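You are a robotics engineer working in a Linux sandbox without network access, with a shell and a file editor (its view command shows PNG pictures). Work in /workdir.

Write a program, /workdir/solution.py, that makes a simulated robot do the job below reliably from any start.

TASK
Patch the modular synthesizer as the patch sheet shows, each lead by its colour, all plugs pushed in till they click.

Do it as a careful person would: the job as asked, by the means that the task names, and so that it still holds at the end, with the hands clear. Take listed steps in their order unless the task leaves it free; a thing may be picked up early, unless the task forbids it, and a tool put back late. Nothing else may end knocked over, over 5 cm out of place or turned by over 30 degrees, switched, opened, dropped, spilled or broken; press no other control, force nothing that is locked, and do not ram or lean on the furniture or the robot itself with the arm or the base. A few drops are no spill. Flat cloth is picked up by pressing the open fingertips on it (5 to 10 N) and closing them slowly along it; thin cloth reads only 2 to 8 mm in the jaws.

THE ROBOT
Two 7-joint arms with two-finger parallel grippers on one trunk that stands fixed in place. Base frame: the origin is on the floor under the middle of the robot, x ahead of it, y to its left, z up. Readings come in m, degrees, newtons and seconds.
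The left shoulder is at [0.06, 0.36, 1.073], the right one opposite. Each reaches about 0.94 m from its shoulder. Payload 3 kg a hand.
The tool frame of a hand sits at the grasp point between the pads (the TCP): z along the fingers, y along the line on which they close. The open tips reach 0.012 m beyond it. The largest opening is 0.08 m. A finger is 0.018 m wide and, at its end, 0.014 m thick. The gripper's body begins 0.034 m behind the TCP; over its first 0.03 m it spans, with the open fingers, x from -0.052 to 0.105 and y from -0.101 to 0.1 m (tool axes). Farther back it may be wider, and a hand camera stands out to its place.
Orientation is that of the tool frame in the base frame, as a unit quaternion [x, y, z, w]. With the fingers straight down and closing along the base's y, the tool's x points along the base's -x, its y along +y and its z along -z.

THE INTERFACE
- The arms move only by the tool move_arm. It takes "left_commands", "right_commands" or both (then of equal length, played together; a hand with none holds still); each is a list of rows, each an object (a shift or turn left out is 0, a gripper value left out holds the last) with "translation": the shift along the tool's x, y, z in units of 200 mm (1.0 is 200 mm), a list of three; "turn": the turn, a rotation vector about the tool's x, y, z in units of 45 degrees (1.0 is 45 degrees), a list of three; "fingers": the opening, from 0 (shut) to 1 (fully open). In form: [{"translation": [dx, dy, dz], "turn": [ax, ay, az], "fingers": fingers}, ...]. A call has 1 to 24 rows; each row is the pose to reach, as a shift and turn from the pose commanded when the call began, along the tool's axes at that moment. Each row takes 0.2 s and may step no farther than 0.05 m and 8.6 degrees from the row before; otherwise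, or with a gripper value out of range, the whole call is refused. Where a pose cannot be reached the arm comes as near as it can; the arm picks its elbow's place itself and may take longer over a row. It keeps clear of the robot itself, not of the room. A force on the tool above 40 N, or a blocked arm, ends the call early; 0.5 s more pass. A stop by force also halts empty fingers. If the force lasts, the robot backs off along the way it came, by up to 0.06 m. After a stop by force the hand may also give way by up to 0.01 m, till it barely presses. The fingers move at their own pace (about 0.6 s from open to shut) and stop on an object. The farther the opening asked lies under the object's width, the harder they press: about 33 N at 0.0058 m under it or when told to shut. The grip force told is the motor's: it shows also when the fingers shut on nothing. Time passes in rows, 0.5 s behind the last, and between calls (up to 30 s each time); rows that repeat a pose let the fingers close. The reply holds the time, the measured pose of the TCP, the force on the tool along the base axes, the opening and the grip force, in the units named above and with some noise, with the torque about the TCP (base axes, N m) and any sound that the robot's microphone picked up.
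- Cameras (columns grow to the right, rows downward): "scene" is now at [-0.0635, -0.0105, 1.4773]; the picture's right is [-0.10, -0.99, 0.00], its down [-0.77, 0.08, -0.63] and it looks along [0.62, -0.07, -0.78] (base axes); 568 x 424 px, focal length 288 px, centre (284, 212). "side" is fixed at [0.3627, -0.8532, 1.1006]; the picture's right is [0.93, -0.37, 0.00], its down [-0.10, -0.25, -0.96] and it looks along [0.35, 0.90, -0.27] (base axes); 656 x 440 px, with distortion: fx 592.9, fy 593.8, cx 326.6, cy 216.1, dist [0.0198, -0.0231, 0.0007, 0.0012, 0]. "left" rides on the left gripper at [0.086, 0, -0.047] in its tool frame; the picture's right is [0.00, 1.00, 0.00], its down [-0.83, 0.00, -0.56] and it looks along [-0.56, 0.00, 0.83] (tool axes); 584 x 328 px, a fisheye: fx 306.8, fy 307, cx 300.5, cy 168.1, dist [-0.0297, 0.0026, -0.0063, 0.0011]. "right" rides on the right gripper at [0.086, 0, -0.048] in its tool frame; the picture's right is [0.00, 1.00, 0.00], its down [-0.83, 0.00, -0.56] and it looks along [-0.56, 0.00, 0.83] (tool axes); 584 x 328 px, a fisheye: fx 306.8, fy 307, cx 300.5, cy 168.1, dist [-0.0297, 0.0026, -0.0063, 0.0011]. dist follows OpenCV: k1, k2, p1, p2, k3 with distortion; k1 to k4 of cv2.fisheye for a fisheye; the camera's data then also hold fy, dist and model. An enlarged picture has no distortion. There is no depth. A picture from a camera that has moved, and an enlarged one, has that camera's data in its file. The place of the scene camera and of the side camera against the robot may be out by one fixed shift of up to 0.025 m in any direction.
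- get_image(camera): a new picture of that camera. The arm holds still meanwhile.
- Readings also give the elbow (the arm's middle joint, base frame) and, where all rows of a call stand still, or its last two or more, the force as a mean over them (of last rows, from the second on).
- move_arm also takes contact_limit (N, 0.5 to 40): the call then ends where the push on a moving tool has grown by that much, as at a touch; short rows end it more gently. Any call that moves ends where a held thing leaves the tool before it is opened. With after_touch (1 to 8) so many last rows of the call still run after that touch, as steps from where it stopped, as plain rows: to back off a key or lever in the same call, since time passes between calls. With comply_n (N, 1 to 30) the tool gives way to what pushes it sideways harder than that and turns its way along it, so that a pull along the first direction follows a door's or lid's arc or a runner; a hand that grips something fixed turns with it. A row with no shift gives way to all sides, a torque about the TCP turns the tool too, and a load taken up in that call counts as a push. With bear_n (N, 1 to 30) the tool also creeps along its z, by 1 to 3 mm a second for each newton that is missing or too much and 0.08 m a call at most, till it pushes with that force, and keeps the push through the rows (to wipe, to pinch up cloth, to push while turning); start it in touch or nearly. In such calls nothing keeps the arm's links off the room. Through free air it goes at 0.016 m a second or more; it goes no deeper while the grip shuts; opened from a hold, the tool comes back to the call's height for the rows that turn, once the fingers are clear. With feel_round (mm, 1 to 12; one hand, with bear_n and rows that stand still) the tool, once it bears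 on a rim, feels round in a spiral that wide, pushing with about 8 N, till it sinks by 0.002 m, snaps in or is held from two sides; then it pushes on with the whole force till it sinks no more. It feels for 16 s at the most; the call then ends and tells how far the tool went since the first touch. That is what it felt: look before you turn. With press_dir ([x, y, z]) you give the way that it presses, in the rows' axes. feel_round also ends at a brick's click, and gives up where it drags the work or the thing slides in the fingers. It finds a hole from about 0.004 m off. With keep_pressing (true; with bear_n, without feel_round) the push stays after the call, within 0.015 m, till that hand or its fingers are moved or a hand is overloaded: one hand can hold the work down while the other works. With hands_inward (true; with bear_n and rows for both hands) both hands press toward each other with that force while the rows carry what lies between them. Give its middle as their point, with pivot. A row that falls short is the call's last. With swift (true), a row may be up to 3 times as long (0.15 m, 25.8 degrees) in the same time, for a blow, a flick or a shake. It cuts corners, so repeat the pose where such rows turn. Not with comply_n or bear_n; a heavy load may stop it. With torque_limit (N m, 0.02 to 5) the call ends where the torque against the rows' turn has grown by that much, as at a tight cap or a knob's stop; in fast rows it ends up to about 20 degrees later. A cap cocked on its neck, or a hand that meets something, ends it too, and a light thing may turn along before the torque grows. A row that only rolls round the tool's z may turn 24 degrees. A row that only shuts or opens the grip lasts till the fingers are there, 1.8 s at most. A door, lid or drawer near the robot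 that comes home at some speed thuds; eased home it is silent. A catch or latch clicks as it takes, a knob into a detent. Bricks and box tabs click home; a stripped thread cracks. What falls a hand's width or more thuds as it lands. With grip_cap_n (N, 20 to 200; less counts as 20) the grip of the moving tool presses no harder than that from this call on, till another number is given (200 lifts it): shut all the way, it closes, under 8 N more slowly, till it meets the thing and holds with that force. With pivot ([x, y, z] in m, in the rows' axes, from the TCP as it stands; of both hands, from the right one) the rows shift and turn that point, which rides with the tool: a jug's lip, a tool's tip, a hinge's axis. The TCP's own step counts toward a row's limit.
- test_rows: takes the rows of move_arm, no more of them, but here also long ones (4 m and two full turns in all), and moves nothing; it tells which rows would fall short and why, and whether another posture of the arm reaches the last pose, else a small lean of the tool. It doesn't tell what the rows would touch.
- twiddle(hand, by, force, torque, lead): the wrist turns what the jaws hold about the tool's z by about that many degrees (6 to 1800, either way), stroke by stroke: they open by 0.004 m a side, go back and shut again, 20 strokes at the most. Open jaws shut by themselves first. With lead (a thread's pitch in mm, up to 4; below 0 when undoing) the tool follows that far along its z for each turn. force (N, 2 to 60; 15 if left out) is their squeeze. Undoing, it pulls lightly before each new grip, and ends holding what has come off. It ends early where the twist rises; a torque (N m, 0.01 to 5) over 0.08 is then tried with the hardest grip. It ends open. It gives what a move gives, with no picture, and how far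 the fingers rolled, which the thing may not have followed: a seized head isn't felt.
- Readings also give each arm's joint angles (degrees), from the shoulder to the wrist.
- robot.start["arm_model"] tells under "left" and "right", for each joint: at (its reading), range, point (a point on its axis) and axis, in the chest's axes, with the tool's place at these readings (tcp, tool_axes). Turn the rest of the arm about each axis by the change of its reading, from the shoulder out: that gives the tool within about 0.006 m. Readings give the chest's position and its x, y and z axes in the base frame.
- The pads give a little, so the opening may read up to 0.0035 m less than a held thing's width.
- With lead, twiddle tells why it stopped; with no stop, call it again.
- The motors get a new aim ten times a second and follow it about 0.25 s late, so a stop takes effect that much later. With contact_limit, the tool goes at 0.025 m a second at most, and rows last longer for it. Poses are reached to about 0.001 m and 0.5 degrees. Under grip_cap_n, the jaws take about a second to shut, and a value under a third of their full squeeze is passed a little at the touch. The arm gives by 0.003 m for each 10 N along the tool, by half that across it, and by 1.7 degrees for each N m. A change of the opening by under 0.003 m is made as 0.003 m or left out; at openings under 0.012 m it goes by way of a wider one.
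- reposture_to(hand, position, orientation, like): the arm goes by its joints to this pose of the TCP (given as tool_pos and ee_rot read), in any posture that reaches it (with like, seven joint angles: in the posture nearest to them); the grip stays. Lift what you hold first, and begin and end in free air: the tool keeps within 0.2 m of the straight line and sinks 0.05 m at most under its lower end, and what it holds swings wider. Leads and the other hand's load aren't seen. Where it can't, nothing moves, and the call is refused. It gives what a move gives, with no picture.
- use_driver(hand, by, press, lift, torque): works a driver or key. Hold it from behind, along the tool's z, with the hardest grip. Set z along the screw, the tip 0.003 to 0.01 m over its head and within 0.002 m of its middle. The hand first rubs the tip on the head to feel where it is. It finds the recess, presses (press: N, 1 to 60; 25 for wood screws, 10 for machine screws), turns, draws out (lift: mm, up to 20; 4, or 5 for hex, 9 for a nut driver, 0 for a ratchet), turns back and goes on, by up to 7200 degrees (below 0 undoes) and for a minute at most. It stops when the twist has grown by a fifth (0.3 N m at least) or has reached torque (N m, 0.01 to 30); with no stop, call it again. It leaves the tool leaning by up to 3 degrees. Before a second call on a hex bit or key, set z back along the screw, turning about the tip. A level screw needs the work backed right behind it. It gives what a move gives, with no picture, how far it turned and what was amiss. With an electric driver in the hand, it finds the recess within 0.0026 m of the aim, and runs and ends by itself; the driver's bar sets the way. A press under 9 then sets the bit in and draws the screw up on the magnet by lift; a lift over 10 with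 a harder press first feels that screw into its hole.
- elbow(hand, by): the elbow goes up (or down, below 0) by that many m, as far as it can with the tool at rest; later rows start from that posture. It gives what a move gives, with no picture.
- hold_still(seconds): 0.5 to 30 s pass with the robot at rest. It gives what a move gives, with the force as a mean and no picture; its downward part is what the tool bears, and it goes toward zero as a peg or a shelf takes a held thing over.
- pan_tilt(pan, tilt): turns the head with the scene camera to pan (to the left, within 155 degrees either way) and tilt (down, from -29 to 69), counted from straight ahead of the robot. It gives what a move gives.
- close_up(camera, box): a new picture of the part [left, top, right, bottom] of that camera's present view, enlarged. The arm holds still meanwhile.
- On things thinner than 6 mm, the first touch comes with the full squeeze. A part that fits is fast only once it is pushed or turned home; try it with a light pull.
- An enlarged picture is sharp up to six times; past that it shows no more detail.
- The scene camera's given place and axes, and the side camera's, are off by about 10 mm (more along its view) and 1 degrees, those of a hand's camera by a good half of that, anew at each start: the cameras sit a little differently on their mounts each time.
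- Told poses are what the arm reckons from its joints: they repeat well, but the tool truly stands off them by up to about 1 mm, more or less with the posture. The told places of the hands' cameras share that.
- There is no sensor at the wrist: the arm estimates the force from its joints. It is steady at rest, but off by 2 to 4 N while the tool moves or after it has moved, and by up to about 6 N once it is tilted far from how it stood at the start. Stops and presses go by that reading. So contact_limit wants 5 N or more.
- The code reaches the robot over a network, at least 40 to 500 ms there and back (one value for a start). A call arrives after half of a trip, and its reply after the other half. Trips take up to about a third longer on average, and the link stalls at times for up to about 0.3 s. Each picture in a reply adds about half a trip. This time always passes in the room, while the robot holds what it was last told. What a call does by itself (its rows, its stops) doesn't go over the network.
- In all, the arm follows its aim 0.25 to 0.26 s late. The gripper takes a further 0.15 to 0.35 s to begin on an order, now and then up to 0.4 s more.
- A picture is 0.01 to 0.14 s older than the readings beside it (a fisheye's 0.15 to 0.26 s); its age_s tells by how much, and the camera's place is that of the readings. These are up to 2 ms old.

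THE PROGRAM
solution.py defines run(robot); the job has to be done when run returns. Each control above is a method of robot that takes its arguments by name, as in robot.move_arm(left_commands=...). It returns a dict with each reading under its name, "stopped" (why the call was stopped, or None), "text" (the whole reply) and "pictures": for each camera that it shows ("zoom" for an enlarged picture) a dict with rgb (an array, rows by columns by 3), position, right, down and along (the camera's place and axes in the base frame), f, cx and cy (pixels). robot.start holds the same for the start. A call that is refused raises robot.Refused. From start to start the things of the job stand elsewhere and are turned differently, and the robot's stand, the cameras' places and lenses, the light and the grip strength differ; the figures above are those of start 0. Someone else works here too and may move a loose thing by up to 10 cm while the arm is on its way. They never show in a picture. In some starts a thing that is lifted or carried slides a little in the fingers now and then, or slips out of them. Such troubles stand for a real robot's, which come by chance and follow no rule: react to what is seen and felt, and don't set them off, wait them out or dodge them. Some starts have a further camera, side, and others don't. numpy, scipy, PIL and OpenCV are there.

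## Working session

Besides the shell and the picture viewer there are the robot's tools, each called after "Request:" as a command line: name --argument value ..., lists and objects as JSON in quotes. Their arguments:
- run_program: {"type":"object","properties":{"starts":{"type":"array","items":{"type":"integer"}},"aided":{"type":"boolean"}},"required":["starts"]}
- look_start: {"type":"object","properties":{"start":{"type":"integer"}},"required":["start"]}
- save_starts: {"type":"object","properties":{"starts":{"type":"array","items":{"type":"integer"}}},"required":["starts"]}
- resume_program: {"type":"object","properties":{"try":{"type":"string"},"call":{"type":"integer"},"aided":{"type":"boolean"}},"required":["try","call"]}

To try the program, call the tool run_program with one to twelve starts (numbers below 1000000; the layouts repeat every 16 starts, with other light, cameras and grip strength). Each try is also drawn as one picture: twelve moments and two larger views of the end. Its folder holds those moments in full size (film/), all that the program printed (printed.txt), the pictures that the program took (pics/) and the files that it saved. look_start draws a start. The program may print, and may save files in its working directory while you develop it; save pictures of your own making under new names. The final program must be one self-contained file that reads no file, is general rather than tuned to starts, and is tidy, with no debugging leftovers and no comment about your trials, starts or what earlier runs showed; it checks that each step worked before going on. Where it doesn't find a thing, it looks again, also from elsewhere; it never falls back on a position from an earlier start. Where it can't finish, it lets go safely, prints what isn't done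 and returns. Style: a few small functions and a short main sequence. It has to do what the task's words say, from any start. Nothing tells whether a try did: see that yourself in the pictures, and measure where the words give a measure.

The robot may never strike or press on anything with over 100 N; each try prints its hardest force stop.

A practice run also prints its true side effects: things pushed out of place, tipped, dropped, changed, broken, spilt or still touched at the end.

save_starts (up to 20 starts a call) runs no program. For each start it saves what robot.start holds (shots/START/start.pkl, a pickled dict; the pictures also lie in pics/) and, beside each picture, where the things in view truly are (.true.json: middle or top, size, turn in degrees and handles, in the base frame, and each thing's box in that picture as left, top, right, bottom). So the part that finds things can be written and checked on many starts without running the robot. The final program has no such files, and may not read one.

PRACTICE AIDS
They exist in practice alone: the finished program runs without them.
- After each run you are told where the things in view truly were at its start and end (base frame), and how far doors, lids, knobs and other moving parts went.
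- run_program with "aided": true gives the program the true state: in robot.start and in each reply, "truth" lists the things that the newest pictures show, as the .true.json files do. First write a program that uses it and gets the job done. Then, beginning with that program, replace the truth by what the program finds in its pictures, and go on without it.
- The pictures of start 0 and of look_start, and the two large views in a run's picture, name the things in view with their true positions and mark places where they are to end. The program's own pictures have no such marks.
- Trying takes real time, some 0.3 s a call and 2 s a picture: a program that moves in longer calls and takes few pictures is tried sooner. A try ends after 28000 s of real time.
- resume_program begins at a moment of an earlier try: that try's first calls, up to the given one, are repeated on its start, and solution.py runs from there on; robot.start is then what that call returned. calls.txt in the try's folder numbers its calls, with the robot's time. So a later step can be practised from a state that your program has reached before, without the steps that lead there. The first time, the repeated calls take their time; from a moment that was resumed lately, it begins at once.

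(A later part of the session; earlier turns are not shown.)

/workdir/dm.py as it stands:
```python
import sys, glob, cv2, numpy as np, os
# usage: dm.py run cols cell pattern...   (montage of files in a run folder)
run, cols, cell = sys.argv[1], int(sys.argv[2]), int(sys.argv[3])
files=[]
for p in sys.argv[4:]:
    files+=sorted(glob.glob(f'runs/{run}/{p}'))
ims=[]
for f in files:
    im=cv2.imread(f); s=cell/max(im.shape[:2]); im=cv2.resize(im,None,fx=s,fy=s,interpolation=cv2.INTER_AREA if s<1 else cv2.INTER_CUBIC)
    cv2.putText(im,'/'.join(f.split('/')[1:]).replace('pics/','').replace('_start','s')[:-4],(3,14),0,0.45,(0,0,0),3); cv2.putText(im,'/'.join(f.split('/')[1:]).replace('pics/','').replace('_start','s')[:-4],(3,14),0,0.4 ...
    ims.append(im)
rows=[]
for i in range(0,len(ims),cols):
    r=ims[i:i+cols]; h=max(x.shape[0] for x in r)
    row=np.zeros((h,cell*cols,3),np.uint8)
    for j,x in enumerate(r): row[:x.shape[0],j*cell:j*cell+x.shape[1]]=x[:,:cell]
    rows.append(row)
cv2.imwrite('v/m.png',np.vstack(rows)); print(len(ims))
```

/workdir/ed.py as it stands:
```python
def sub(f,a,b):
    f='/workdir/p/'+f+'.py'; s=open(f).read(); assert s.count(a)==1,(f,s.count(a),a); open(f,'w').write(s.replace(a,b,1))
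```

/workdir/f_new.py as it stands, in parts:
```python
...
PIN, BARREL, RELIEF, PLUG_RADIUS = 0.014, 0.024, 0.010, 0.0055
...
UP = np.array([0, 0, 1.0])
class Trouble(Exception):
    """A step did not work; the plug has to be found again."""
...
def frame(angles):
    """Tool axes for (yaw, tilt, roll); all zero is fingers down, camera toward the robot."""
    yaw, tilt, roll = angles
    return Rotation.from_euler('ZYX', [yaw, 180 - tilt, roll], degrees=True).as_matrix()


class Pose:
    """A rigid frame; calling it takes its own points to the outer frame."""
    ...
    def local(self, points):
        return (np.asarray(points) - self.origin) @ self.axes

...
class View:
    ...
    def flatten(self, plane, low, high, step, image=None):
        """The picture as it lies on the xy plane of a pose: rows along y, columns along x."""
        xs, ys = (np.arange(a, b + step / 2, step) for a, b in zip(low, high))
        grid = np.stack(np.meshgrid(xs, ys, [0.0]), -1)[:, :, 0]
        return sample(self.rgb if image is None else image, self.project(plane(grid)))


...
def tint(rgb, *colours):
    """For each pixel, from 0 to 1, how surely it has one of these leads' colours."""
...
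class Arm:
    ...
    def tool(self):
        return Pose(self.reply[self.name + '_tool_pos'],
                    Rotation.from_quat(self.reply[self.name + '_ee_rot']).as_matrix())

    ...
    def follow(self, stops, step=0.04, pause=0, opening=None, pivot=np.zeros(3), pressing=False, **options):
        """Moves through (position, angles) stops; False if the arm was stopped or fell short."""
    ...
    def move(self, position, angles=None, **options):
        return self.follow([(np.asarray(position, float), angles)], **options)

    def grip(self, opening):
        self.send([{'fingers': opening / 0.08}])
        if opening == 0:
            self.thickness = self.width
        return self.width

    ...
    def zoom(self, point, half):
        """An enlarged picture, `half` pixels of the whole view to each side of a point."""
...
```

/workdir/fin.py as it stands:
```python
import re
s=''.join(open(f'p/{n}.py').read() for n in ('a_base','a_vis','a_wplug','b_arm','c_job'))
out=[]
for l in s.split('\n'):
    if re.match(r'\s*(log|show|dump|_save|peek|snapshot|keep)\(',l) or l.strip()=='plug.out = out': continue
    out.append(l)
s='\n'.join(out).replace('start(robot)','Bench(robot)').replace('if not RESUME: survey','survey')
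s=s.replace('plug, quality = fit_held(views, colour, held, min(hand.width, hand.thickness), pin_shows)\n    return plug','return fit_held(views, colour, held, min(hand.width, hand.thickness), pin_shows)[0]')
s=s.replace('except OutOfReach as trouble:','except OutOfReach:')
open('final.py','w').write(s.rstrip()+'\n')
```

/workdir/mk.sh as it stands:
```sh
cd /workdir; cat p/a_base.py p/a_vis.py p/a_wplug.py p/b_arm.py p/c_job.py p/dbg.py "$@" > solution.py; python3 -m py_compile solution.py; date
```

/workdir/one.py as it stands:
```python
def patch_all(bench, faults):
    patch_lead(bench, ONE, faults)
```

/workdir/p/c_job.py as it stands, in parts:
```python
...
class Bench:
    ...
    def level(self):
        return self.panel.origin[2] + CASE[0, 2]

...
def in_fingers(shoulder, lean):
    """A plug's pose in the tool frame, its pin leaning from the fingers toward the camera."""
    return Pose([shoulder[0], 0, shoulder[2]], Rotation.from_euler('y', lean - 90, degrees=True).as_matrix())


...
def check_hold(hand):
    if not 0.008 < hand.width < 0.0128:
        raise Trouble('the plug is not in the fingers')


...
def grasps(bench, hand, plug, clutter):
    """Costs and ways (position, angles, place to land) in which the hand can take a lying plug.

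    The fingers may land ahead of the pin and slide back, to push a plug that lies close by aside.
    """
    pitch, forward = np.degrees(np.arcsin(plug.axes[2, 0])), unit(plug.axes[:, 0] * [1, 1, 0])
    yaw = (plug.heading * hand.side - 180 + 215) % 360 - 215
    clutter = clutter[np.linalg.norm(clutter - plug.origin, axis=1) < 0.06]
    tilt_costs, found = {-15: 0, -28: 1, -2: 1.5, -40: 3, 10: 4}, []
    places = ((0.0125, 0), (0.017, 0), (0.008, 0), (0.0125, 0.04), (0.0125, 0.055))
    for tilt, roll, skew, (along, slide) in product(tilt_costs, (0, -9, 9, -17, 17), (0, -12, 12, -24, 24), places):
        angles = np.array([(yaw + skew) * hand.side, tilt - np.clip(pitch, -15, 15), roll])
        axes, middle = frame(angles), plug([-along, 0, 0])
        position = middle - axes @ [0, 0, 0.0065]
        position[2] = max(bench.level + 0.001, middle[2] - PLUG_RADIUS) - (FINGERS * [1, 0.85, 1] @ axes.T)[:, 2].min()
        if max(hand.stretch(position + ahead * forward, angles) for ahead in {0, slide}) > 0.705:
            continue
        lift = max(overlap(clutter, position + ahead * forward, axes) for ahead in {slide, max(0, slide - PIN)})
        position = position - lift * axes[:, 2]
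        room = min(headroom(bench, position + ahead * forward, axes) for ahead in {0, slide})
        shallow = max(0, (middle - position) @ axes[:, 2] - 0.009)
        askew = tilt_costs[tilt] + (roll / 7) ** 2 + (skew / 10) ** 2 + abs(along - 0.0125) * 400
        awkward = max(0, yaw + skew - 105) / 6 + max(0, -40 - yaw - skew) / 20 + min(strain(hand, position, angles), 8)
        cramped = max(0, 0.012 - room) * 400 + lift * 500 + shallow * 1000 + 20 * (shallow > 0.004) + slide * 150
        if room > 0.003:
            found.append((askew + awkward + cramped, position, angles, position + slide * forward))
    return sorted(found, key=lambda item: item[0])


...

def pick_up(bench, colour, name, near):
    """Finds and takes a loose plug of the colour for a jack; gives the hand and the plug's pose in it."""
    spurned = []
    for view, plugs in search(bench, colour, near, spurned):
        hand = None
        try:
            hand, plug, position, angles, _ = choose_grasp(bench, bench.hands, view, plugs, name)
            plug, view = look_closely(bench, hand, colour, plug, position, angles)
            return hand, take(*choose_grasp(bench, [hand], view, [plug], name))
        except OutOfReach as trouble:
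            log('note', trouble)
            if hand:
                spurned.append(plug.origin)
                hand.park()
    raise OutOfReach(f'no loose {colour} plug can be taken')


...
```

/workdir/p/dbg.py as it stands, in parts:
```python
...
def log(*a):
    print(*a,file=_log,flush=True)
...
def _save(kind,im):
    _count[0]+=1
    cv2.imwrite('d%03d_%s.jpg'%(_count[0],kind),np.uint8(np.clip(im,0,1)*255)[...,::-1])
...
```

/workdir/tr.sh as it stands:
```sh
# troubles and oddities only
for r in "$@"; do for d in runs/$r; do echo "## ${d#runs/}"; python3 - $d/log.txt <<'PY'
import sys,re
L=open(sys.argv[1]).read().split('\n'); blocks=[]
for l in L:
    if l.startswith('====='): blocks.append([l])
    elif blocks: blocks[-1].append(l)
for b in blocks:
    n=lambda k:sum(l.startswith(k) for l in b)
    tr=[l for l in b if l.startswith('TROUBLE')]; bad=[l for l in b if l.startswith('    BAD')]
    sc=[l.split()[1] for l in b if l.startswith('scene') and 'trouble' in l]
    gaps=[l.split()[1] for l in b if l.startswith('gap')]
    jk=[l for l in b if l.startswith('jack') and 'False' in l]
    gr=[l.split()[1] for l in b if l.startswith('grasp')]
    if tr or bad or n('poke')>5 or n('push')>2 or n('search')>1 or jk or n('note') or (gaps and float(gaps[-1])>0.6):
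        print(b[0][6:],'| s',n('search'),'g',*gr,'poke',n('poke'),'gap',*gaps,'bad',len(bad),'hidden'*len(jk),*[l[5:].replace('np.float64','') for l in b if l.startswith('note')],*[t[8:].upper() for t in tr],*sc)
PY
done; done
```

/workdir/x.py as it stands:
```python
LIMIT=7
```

View /workdir/v/m.png

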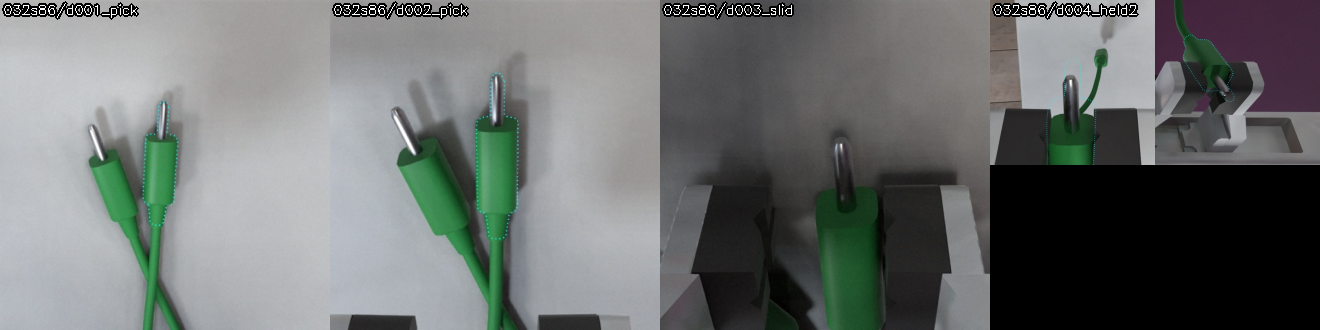

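Request:
resume_program --try "031_start76" --call 504

```text
start 76: the program ran to its end; ended at 1324 s after 175 calls; force stops 0; side effects: none; picture: runs/033_start76/film.png
truly, at the start (base frame, m): yellow patch lead middle [0.745, 0.433, 0.744]; yellow plug middle [0.734, 0.339, 0.746], turned 41.0 degrees; yellow plug middle [0.693, 0.35, 0.745], turned -41.0 degrees; green patch lead middle [0.721, -0.383, 0.744]; green plug middle [0.701, -0.289, 0.746], turned -130.0 degrees; green plug middle [0.744, -0.29, 0.745], turned 170.0 degrees; red patch lead middle [0.79, 0.461, 0.744]; red plug middle [0.818, 0.364, 0.745], turned -165.0 degrees; red plug middle [0.778, 0.372, 0.745], turned -159.0 degrees; blue patch lead middle [0.603, 0.395, 0.743]; blue plug middle [0.624, 0.302, 0.745], turned -141.0 degrees; blue plug middle [0.58, 0.302, 0.745], turned -41.0 degrees; orange patch lead middle [0.689, -0.373, 0.743]; orange plug middle [0.612, -0.316, 0.745], turned 177.0 degrees; orange plug middle [0.645, -0.287, 0.745], turned -178.0 degrees; purple patch lead middle [0.596, 0.013, 0.743]
truly, at the end (base frame, m): yellow patch lead middle [0.817, 0.125, 0.825]; yellow plug middle [0.781, 0.188, 0.804], turned 148.0 degrees; yellow plug middle [0.771, 0.104, 0.804], turned 177.0 degrees; green patch lead middle [0.753, 0.04, 0.869]; green plug middle [0.736, 0.109, 0.804], turned 105.0 degrees; green plug middle [0.721, -0.018, 0.804], turned -72.0 degrees; red patch lead middle [0.806, 0.087, 0.83]; red plug middle [0.767, 0.062, 0.804], turned 134.0 degrees; red plug middle [0.777, 0.152, 0.804], turned 17.0 degrees; blue patch lead middle [0.603, 0.395, 0.743]; blue plug middle [0.624, 0.302, 0.745], turned -41.0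 degrees; blue plug middle [0.58, 0.302, 0.745], turned -41.0 degrees; orange patch lead middle [0.803, -0.019, 0.827]; orange plug middle [0.762, 0.026, 0.803], turned -5.0 degrees; orange plug middle [0.751, -0.069, 0.804], turned -28.0 degrees; purple patch lead middle [0.775, -0.073, 0.824]
Not done: blue to LFO TRIANGLE, blue to FILTER CV
```

```bash
cd /workdir; sh tr.sh '033_*'; grep -E '^(=====|search|grasp|note|short|TROUBLE|show .* (pick|held) )' runs/033_start76/log.txt | cut -c1-170 | head -34; python3 dm.py 033_start76 6 300 'd00*' 'd01[0-4]*'
```

```text
## 033_start76
green ENV GATE 0 966.4 | s 1 g 5.7 7.5 poke 0 gap bad 0  slide 0.04 tracked 0.0003 [5, 2] 0.15 THE PLUG IS NOT IN THE FINGERS 4
green ENV GATE 0 1057.7 | s 4 g 4.7 5.4 4.0 12.1 poke 2 gap 0.6 bad 0  the plug does not lie where it was seen the plug does not lie where it was seen slide 0.04
===== green ENV GATE 0 966.4
search green [(0.91, [0.522, -0.019, -0.048], 123), (0.72, [0.522, 0.005, -0.048], 83), (0.66, [0.621, 0.032, -0.048], -77), (0.62, [0.588, 0.013, -0.048], -97)]
grasp 5.7 right [ 0.7117 -0.2871  0.7549] [-45. -15.   0.]
show 1 pick 0.843 [ 0.52  -0.015 -0.051] 109.3 [-0.139  0.216  0.966]
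show 2 pick 0.838 [ 0.52  -0.016 -0.05 ] 109.7 [-0.111  0.122  0.986]
grasp 7.5 right [ 0.7138 -0.2905  0.7542] [-70.  -9.   0.]
note slide 0.04
short by 0.00026834131917663484
TROUBLE the plug is not in the fingers
note tracked 0.0003 [5, 2] 0.15
===== green ENV GATE 0 1057.7
search green [(0.86, [0.544, -0.003, -0.048], 103), (0.86, [0.611, 0.018, -0.048], -97), (0.77, [0.548, 0.014, -0.048], 83), (0.75, [0.65, 0.035, -0.048], -77)]
grasp 4.7 right [ 0.7332 -0.3585  0.7549] [ 83. -15.   0.]
show 7 pick 0.237 [ 0.631  0.026 -0.047] -84.0904 [-0.034  0.496  0.868]
show 8 pick 0.31 [ 0.625  0.024 -0.046] -88.7681 [0.002 0.289 0.957]
note the plug does not lie where it was seen
search green [(0.89, [0.542, -0.003, -0.048], 103), (0.83, [0.646, 0.037, -0.048], -77), (0.76, [0.545, 0.014, -0.048], 93)]
grasp 5.4 right [ 0.7423 -0.396   0.7549] [103. -15.   0.]
show 9 pick 0.442 [ 0.633  0.028 -0.047] -86.5394 [-0.045  0.359  0.932]
show 10 pick 0.322 [ 0.632  0.027 -0.048] -83.0392 [-0.287  0.947 -0.142]
note the plug does not lie where it was seen
search green []
search green [(0.84, [0.542, -0.004, -0.048], 103), (0.77, [0.547, 0.015, -0.048], 93)]
grasp 4.0 right [ 0.7368 -0.3225  0.756 ] [-87. -15.   0.]
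show 11 pick 0.844 [ 0.545  0.014 -0.051] 96.7 [ 0.102 -0.034  0.994]
show 12 pick 0.771 [ 0.545  0.014 -0.05 ] 96.1 [ 0.068 -0.04   0.997]
grasp 12.1 right [ 0.7366 -0.3207  0.7553] [-96. -19.   0.]
note slide 0.04
short by 0.0005139107033755863
show 14 held 0.212 [ 3.9 -0.9 16.2] 70.1 [17.1 -0.5 20.9] 0.0097 [-0.476 -0.106]
show 15 held 0.375 [ 8.3 -0.1 14.5] 23.4 [13.9 -0.3 27.4] 0.0103 [-0.263 -0.033]
show 16 held 0.905 [ 7.5  1.2 11.7] 23.4 [13.1  1.2 24.6] 0.0103 [0. 0.]
show 17 held 0.928 [ 8.   1.  13.3] 23.5 [13.6  1.1 26.1] 0.0184 [0. 0.]
===== green KEYS GATE 0 1208.5
14
```

View /workdir/v/m.png

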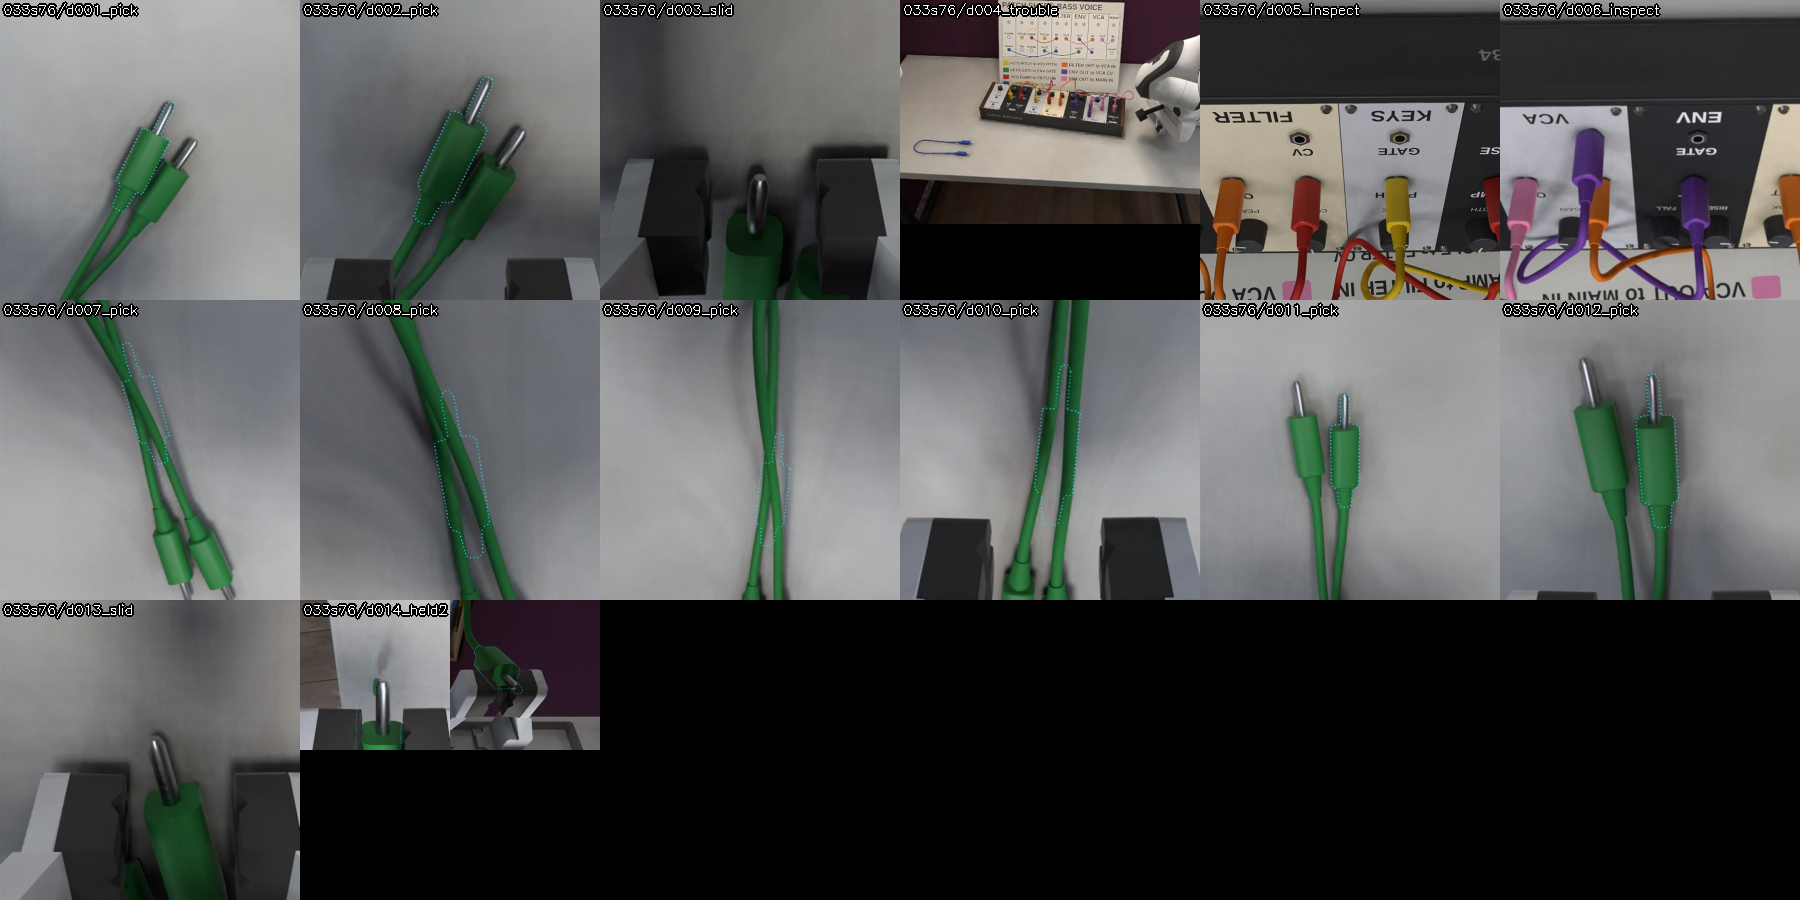

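```bash
cd /workdir && python3 - <<'E'
from ed import sub
sub('c_job', '''def take(hand, plug, position, angles, landing):
''', '''def slide_to(hand, colour, plug, position):
    """Slides the open fingers along a plug, and after it as far as it is dragged; gives its new pose."""
    xs = np.arange(-0.035, 0.0052, 0.0005)
    for _ in range(4):
        hand.move([*position[:2], hand.position[2]], step=0.004, pause=1, contact_limit=10)
        view, floor = hand.zoom(plug.origin, 75), Pose.level(plug.origin - PLUG_RADIUS * UP, plug.heading)
        widths = view.flatten(floor, [xs[0], -0.008], [xs[-1], 0.008], 0.0005, tint(view.rgb, colour)).mean(0)
        drag = max(xs[widths > 0.3], default=0) * floor.axes[:, 0]
        _save('slid', view.rgb); log('note drag', round(drag @ floor.axes[:, 0] * 1000, 1))
        plug, position = Pose(plug.origin + drag, plug.axes), position + drag
        if np.linalg.norm(drag) < 0.003:
            break
    return plug


def take(colour, hand, plug, position, angles, landing):
''')
sub('c_job', """        hand.move(hand.position + position - landing, step=0.004, contact_limit=10)
        _save('slid', hand.zoom(plug.origin, 75).rgb)
""", """        plug = slide_to(hand, colour, plug, position)
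""")
sub('c_job', "take(*choose_grasp", "take(colour, *choose_grasp")
E
sh mk.sh x.py r.py one.py
python3 - <<'E'
import glob,re,numpy as np
Q={1:[],2:[]}
for f in [f for p in ('030','028','024') for f in sorted(glob.glob(f'/workdir/runs/{p}_*/log.txt'))]:
    d=f[:-7]
    for l in open(f):
        m=re.match(r'show (\d+) held ([\d.]+)',l)
        if m: Q[2 if glob.glob(d+'d%03d_held2.jpg'%int(m[1])) else 1].append((float(m[2]),d[14:],int(m[1])))
for k in Q: print(k,len(Q[k]),np.percentile([q[0] for q in Q[k]],[0,1,5,50]),sorted(Q[k])[:10])
E
```

```text
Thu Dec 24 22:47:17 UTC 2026
1 1555 [0.     0.1483 0.4894 0.916 ] [(0.0, '024_start40/', 248), (0.0, '024_start40/', 249), (0.0, '024_start40/', 250), (0.0, '024_start40/', 254), (0.0, '024_start40/', 255), (0.0, '024_start40/', 256), (0.0, '024_start43/', 49), (0.0, '024_start43/', 50), (0.0001, '024_start40/', 48), (0.039, '024_start40/', 55)]
2 1043 [0.077   0.48694 0.6261  0.787  ] [(0.077, '030_start69/', 57), (0.089, '028_start49/', 18), (0.1, '030_start66/', 83), (0.218, '024_start33/', 9), (0.416, '030_start72/', 115), (0.447, '030_start64/', 84), (0.448, '028_start62/', 10), (0.453, '030_start70/', 25), (0.456, '024_start36/', 107), (0.479, '030_start68/', 18)]
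```

Request:
resume_program --try "031_start76" --call 504

```text
start 76: the program ran to its end; ended at 1325 s after 169 calls; force stops 0; side effects: none; picture: runs/034_start76/film.png
truly, at the start (base frame, m): yellow patch lead middle [0.745, 0.433, 0.744]; yellow plug middle [0.734, 0.339, 0.746], turned 41.0 degrees; yellow plug middle [0.693, 0.35, 0.745], turned -41.0 degrees; green patch lead middle [0.721, -0.383, 0.744]; green plug middle [0.701, -0.289, 0.746], turned -130.0 degrees; green plug middle [0.744, -0.29, 0.745], turned 170.0 degrees; red patch lead middle [0.79, 0.461, 0.744]; red plug middle [0.818, 0.364, 0.745], turned -165.0 degrees; red plug middle [0.778, 0.372, 0.745], turned -159.0 degrees; blue patch lead middle [0.603, 0.395, 0.743]; blue plug middle [0.624, 0.302, 0.745], turned -141.0 degrees; blue plug middle [0.58, 0.302, 0.745], turned -41.0 degrees; orange patch lead middle [0.689, -0.373, 0.743]; orange plug middle [0.612, -0.316, 0.745], turned 177.0 degrees; orange plug middle [0.645, -0.287, 0.745], turned -178.0 degrees; purple patch lead middle [0.596, 0.013, 0.743]
truly, at the end (base frame, m): yellow patch lead middle [0.817, 0.125, 0.825]; yellow plug middle [0.781, 0.188, 0.804], turned 148.0 degrees; yellow plug middle [0.771, 0.104, 0.804], turned 177.0 degrees; green patch lead middle [0.776, 0.039, 0.844]; green plug middle [0.721, -0.018, 0.804], turned -160.0 degrees; green plug middle [0.736, 0.109, 0.804], turned -59.0 degrees; red patch lead middle [0.804, 0.086, 0.828]; red plug middle [0.767, 0.062, 0.804], turned 134.0 degrees; red plug middle [0.777, 0.152, 0.804], turned 17.0 degrees; blue patch lead middle [0.603, 0.395, 0.743]; blue plug middle [0.624, 0.302, 0.745], turned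 -41.0 degrees; blue plug middle [0.58, 0.302, 0.745], turned -41.0 degrees; orange patch lead middle [0.803, -0.019, 0.827]; orange plug middle [0.762, 0.026, 0.804], turned -5.0 degrees; orange plug middle [0.751, -0.069, 0.804], turned -28.0 degrees; purple patch lead middle [0.773, -0.074, 0.825]
Not done: blue to LFO TRIANGLE, blue to FILTER CV
```

```bash
cd /workdir; grep -E '^(=====|search|grasp|note|short|TROUBLE|show .* (held) |    BAD)' runs/034_start76/log.txt | cut -c1-150 | head -34; python3 dm.py 034_start76 6 260 '*slid*' '*held2*' '../030_start69/d057*' '../028_start49/d018*' '../030_start66/d083*' '../024_start33/d009*'
```

```text
===== green ENV GATE 0 966.4
search green [(0.9, [0.522, -0.017, -0.048], 123), (0.71, [0.587, 0.013, -0.048], -97), (0.7, [0.625, 0.034, -0.048], -77), (0.69, [0.521, 0.005, -0.0
grasp 5.8 right [ 0.7129 -0.2872  0.7549] [-45. -15.   0.]
grasp 7.7 right [ 0.7137 -0.2906  0.7542] [-70.  -8.   0.]
note slide 0.04
short by -0.00016478651725593263
note drag -24.5
note drag -23.5
note drag -18.0
note drag -15.5
show 7 held 0.307 [-2.5 -0.5 10.7] 77.2 [11.2 -0.5 13.8] 0.0101 [-0.024  0.078]
TROUBLE the other hand missed the pin
note tracked 0.0005 [5, 2] 0.21
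===== green ENV GATE 0 1118.2
search green [(1.08, [0.258, -0.151, -0.048], 173), (1.07, [0.322, -0.144, -0.048], 173), (0.7, [0.257, -0.163, -0.048], 173), (0.66, [0.321, -0.156, 
grasp 2.7 right [ 0.6192 -0.0033  0.7533] [-7. -2.  0.]
grasp 1.2 right [ 0.6191 -0.0034  0.7537] [-19.   0.   0.]
short by 0.00021931301557331917
show 13 held 0.808 [12.3 -0.5  7.6] 71.5 [25.6 -0.6 12.1] 0.0103 [0.822 0.213]
show 14 held 0.88 [ 9.2 -0.6 20. ] 25.2 [15.2 -0.8 32.7] 0.0103 [0.575 0.51 ]
show 15 held 0.897 [ 9.1  1.  19. ] 24.9 [15.   1.1 31.7] 0.0103 [0. 0.]
show 16 held 0.914 [ 9.6  1.1 18.9] 25.0 [15.5  1.1 31.6] 0.0182 [0. 0.]
===== green KEYS GATE 0 1212.0
search green [(1.06, [0.252, -0.162, -0.048], -177), (0.67, [0.248, -0.174, -0.048], 173)]
grasp 1.5 left [0.6095 0.0065 0.7533] [ 3. -2.  0.]
grasp 0.0 left [0.6099 0.0084 0.759 ] [-1.  0.  0.]
short by 0.00030612317151890167
show 19 held 0.887 [10.5  0.4 12.3] 65.5 [23.3  0.6 18.1] 0.0115 [0.217 0.041]
show 20 held 0.793 [ 9.7  0.2 20.1] 24.2 [15.5  0.4 32.8] 0.0117 [ 0.062 -0.077]
show 21 held 0.59 [ 9.6  1.2 20.9] 24.1 [15.4  0.9 33.6] 0.0117 [0. 0.]
show 22 held 0.931 [ 9.7  1.2 19.6] 24.2 [15.5  1.3 32.4] 0.0176 [0. 0.]
13
```

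View /workdir/v/m.png

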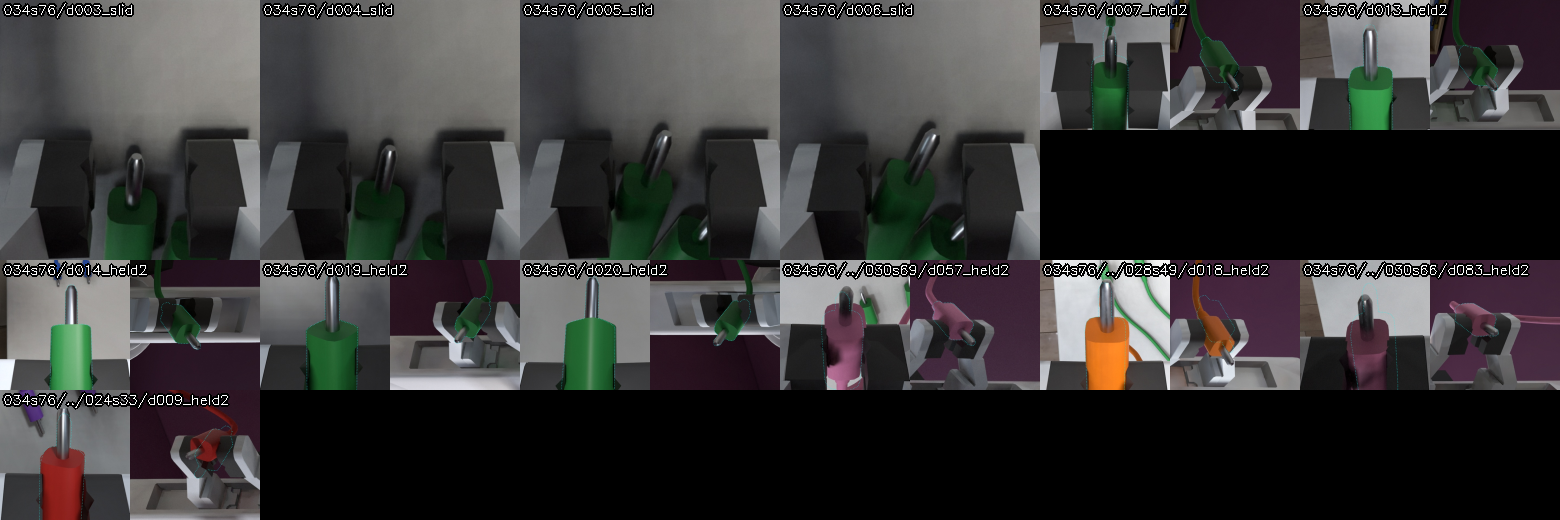

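```bash
cd /workdir && python3 - <<'E'
from ed import sub
s=open('p/c_job.py').read()
a=s.index("def slide_to("); b=s.index("def pick_up(")
s=s[:a]+'''def slide_to(hand, colour, plug, position):
    """Slides the open fingers back along a lying plug; gives how far that is dragged along."""
    hand.move([*position[:2], hand.position[2]], step=0.004, pause=1, contact_limit=10)
    view, floor = hand.zoom(plug.origin, 75), Pose.level(plug.origin - PLUG_RADIUS * UP, plug.heading)
    widths = view.flatten(floor, [-0.035, -0.008], [0, 0.008], 0.0005, tint(view.rgb, colour)).mean(0)
    _save('slid', view.rgb); log('note drag', 0.5 * np.argmax(np.r_[widths[::-1], 1] > 0.3))
    return 0.0005 * np.argmax(np.r_[widths[::-1], 1] > 0.3)


def take(colour, hand, plug, position, angles, landing):
    """Takes a plug by its barrel, pin toward the camera; gives its pose in the tool frame."""
    hand.follow([(landing + 0.07 * UP, angles), (landing + 0.014 * UP, angles)], step=0.03, pause=1)
    if not hand.move(landing, step=0.004, contact_limit=8):
        hand.move(hand.position + 0.0015 * UP)
    log('short by', hand.tool.origin[2] - position[2])
    if hand.tool.origin[2] - position[2] > 0.0065:
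        raise Trouble('the fingers landed on something')
    drag = 0 if np.allclose(landing, position) else slide_to(hand, colour, plug, position)
    hand.grip(0)
    if drag > 0.011:
        hand.move(hand.position + 0.1 * UP, step=0.02)
        raise Trouble('the lead has to be laid out anew')
    check_hold(hand)
    pin = hand.tool.axes.T @ plug.axes[:, 0]
    return in_fingers(hand.tool.local(plug([-drag, 0, 0])), np.degrees(np.arctan2(pin[0], pin[2])))


'''+s[b:]
open('p/c_job.py','w').write(s)
sub('c_job', "(0.0125, 0.04), (0.0125, 0.055))", "(0.017, 0.045), (0.017, 0.06))")
sub('c_job', "slide * 150", "slide * 120")
E
sh mk.sh x.py r.py one.py
```

```text
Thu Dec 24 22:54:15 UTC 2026
```

Request:
resume_program --try "031_start76" --call 504

```text
start 76: the program ran to its end; ended at 1301 s after 153 calls; force stops 0; side effects: none; picture: runs/035_start76/film.png
truly, at the start (base frame, m): yellow patch lead middle [0.745, 0.433, 0.744]; yellow plug middle [0.734, 0.339, 0.746], turned 41.0 degrees; yellow plug middle [0.693, 0.35, 0.745], turned -41.0 degrees; green patch lead middle [0.721, -0.383, 0.744]; green plug middle [0.701, -0.289, 0.746], turned -130.0 degrees; green plug middle [0.744, -0.29, 0.745], turned 170.0 degrees; red patch lead middle [0.79, 0.461, 0.744]; red plug middle [0.818, 0.364, 0.745], turned -165.0 degrees; red plug middle [0.778, 0.372, 0.745], turned -159.0 degrees; blue patch lead middle [0.603, 0.395, 0.743]; blue plug middle [0.624, 0.302, 0.745], turned -141.0 degrees; blue plug middle [0.58, 0.302, 0.745], turned -41.0 degrees; orange patch lead middle [0.689, -0.373, 0.743]; orange plug middle [0.612, -0.316, 0.745], turned 177.0 degrees; orange plug middle [0.645, -0.287, 0.745], turned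 -178.0 degrees; purple patch lead middle [0.596, 0.013, 0.743]
truly, at the end (base frame, m): yellow patch lead middle [0.817, 0.126, 0.825]; yellow plug middle [0.781, 0.188, 0.804], turned 148.0 degrees; yellow plug middle [0.771, 0.104, 0.804], turned 177.0 degrees; green patch lead middle [0.776, 0.039, 0.846]; green plug middle [0.721, -0.018, 0.804], turned -140.0 degrees; green plug middle [0.736, 0.109, 0.803], turned -62.0 degrees; red patch lead middle [0.805, 0.087, 0.829]; red plug middle [0.767, 0.062, 0.804], turned 134.0 degrees; red plug middle [0.777, 0.152, 0.804], turned 17.0 degrees; blue patch lead middle [0.603, 0.395, 0.743]; blue plug middle [0.624, 0.302, 0.745], turned -41.0 degrees; blue plug middle [0.58, 0.302, 0.745], turned -41.0 degrees; orange patch lead middle [0.803, -0.019, 0.827]; orange plug middle [0.762, 0.026, 0.803], turned -5.0 degrees; orange plug middle [0.751, -0.069, 0.804], turned -28.0 degrees; purple patch lead middle [0.773, -0.074, 0.825]
Not done: blue to LFO TRIANGLE, blue to FILTER CV
```

```bash
cd /workdir; grep -E '^(=====|search|grasp|note|short|TROUBLE|    BAD)' runs/035_start76/log.txt | cut -c1-150 | head -24; python3 dm.py 035_start76 4 330 '*slid*' '*trouble*' 'd00[7-8]*'
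```

```text
===== green ENV GATE 0 966.4
search green [(0.9, [0.522, -0.017, -0.048], 123), (0.71, [0.587, 0.013, -0.048], -97), (0.7, [0.625, 0.034, -0.048], -77), (0.69, [0.521, 0.005, -0.0
grasp 5.8 right [ 0.7129 -0.2872  0.7549] [-45. -15.   0.]
grasp 8.4 right [ 0.7154 -0.295   0.7543] [-70.  -9.   0.]
note slide 0.045
short by -0.0004267200358668566
note drag 29.0
TROUBLE the lead has to be laid out anew
note tracked 0.0006 [5, 2] 0.33
===== green ENV GATE 0 1090.1
search green [(1.09, [0.468, -0.015, -0.048], -137), (1.05, [0.265, -0.146, -0.048], 153), (0.7, [0.266, -0.158, -0.048], 163), (0.69, [0.478, -0.023,
grasp 3.2 right [ 0.6226 -0.0149  0.7533] [-27.  -2.   0.]
grasp 1.2 right [ 0.6218 -0.0166  0.7541] [-31.   0.   0.]
short by 0.00011355164174664534
===== green KEYS GATE 0 1183.8
search green [(1.08, [0.248, -0.161, -0.048], -177), (0.68, [0.244, -0.173, -0.048], 173)]
grasp 1.5 left [0.6111 0.0099 0.7533] [ 3. -2.  0.]
grasp 0.0 left [0.6116 0.0117 0.7594] [-2.  0.  0.]
short by -0.0006785413366108273
4
```

View /workdir/v/m.png

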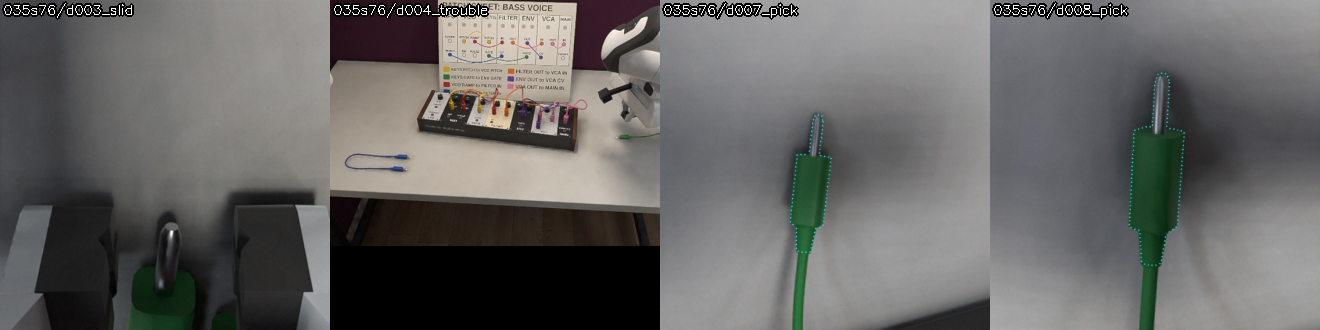

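```bash
cd /workdir && mkdir -p p_036 && cp p/*.py p_036/ && python3 fin.py && awk 'length>120' final.py; sh mk.sh x.py
```

```text
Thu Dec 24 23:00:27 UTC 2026
```

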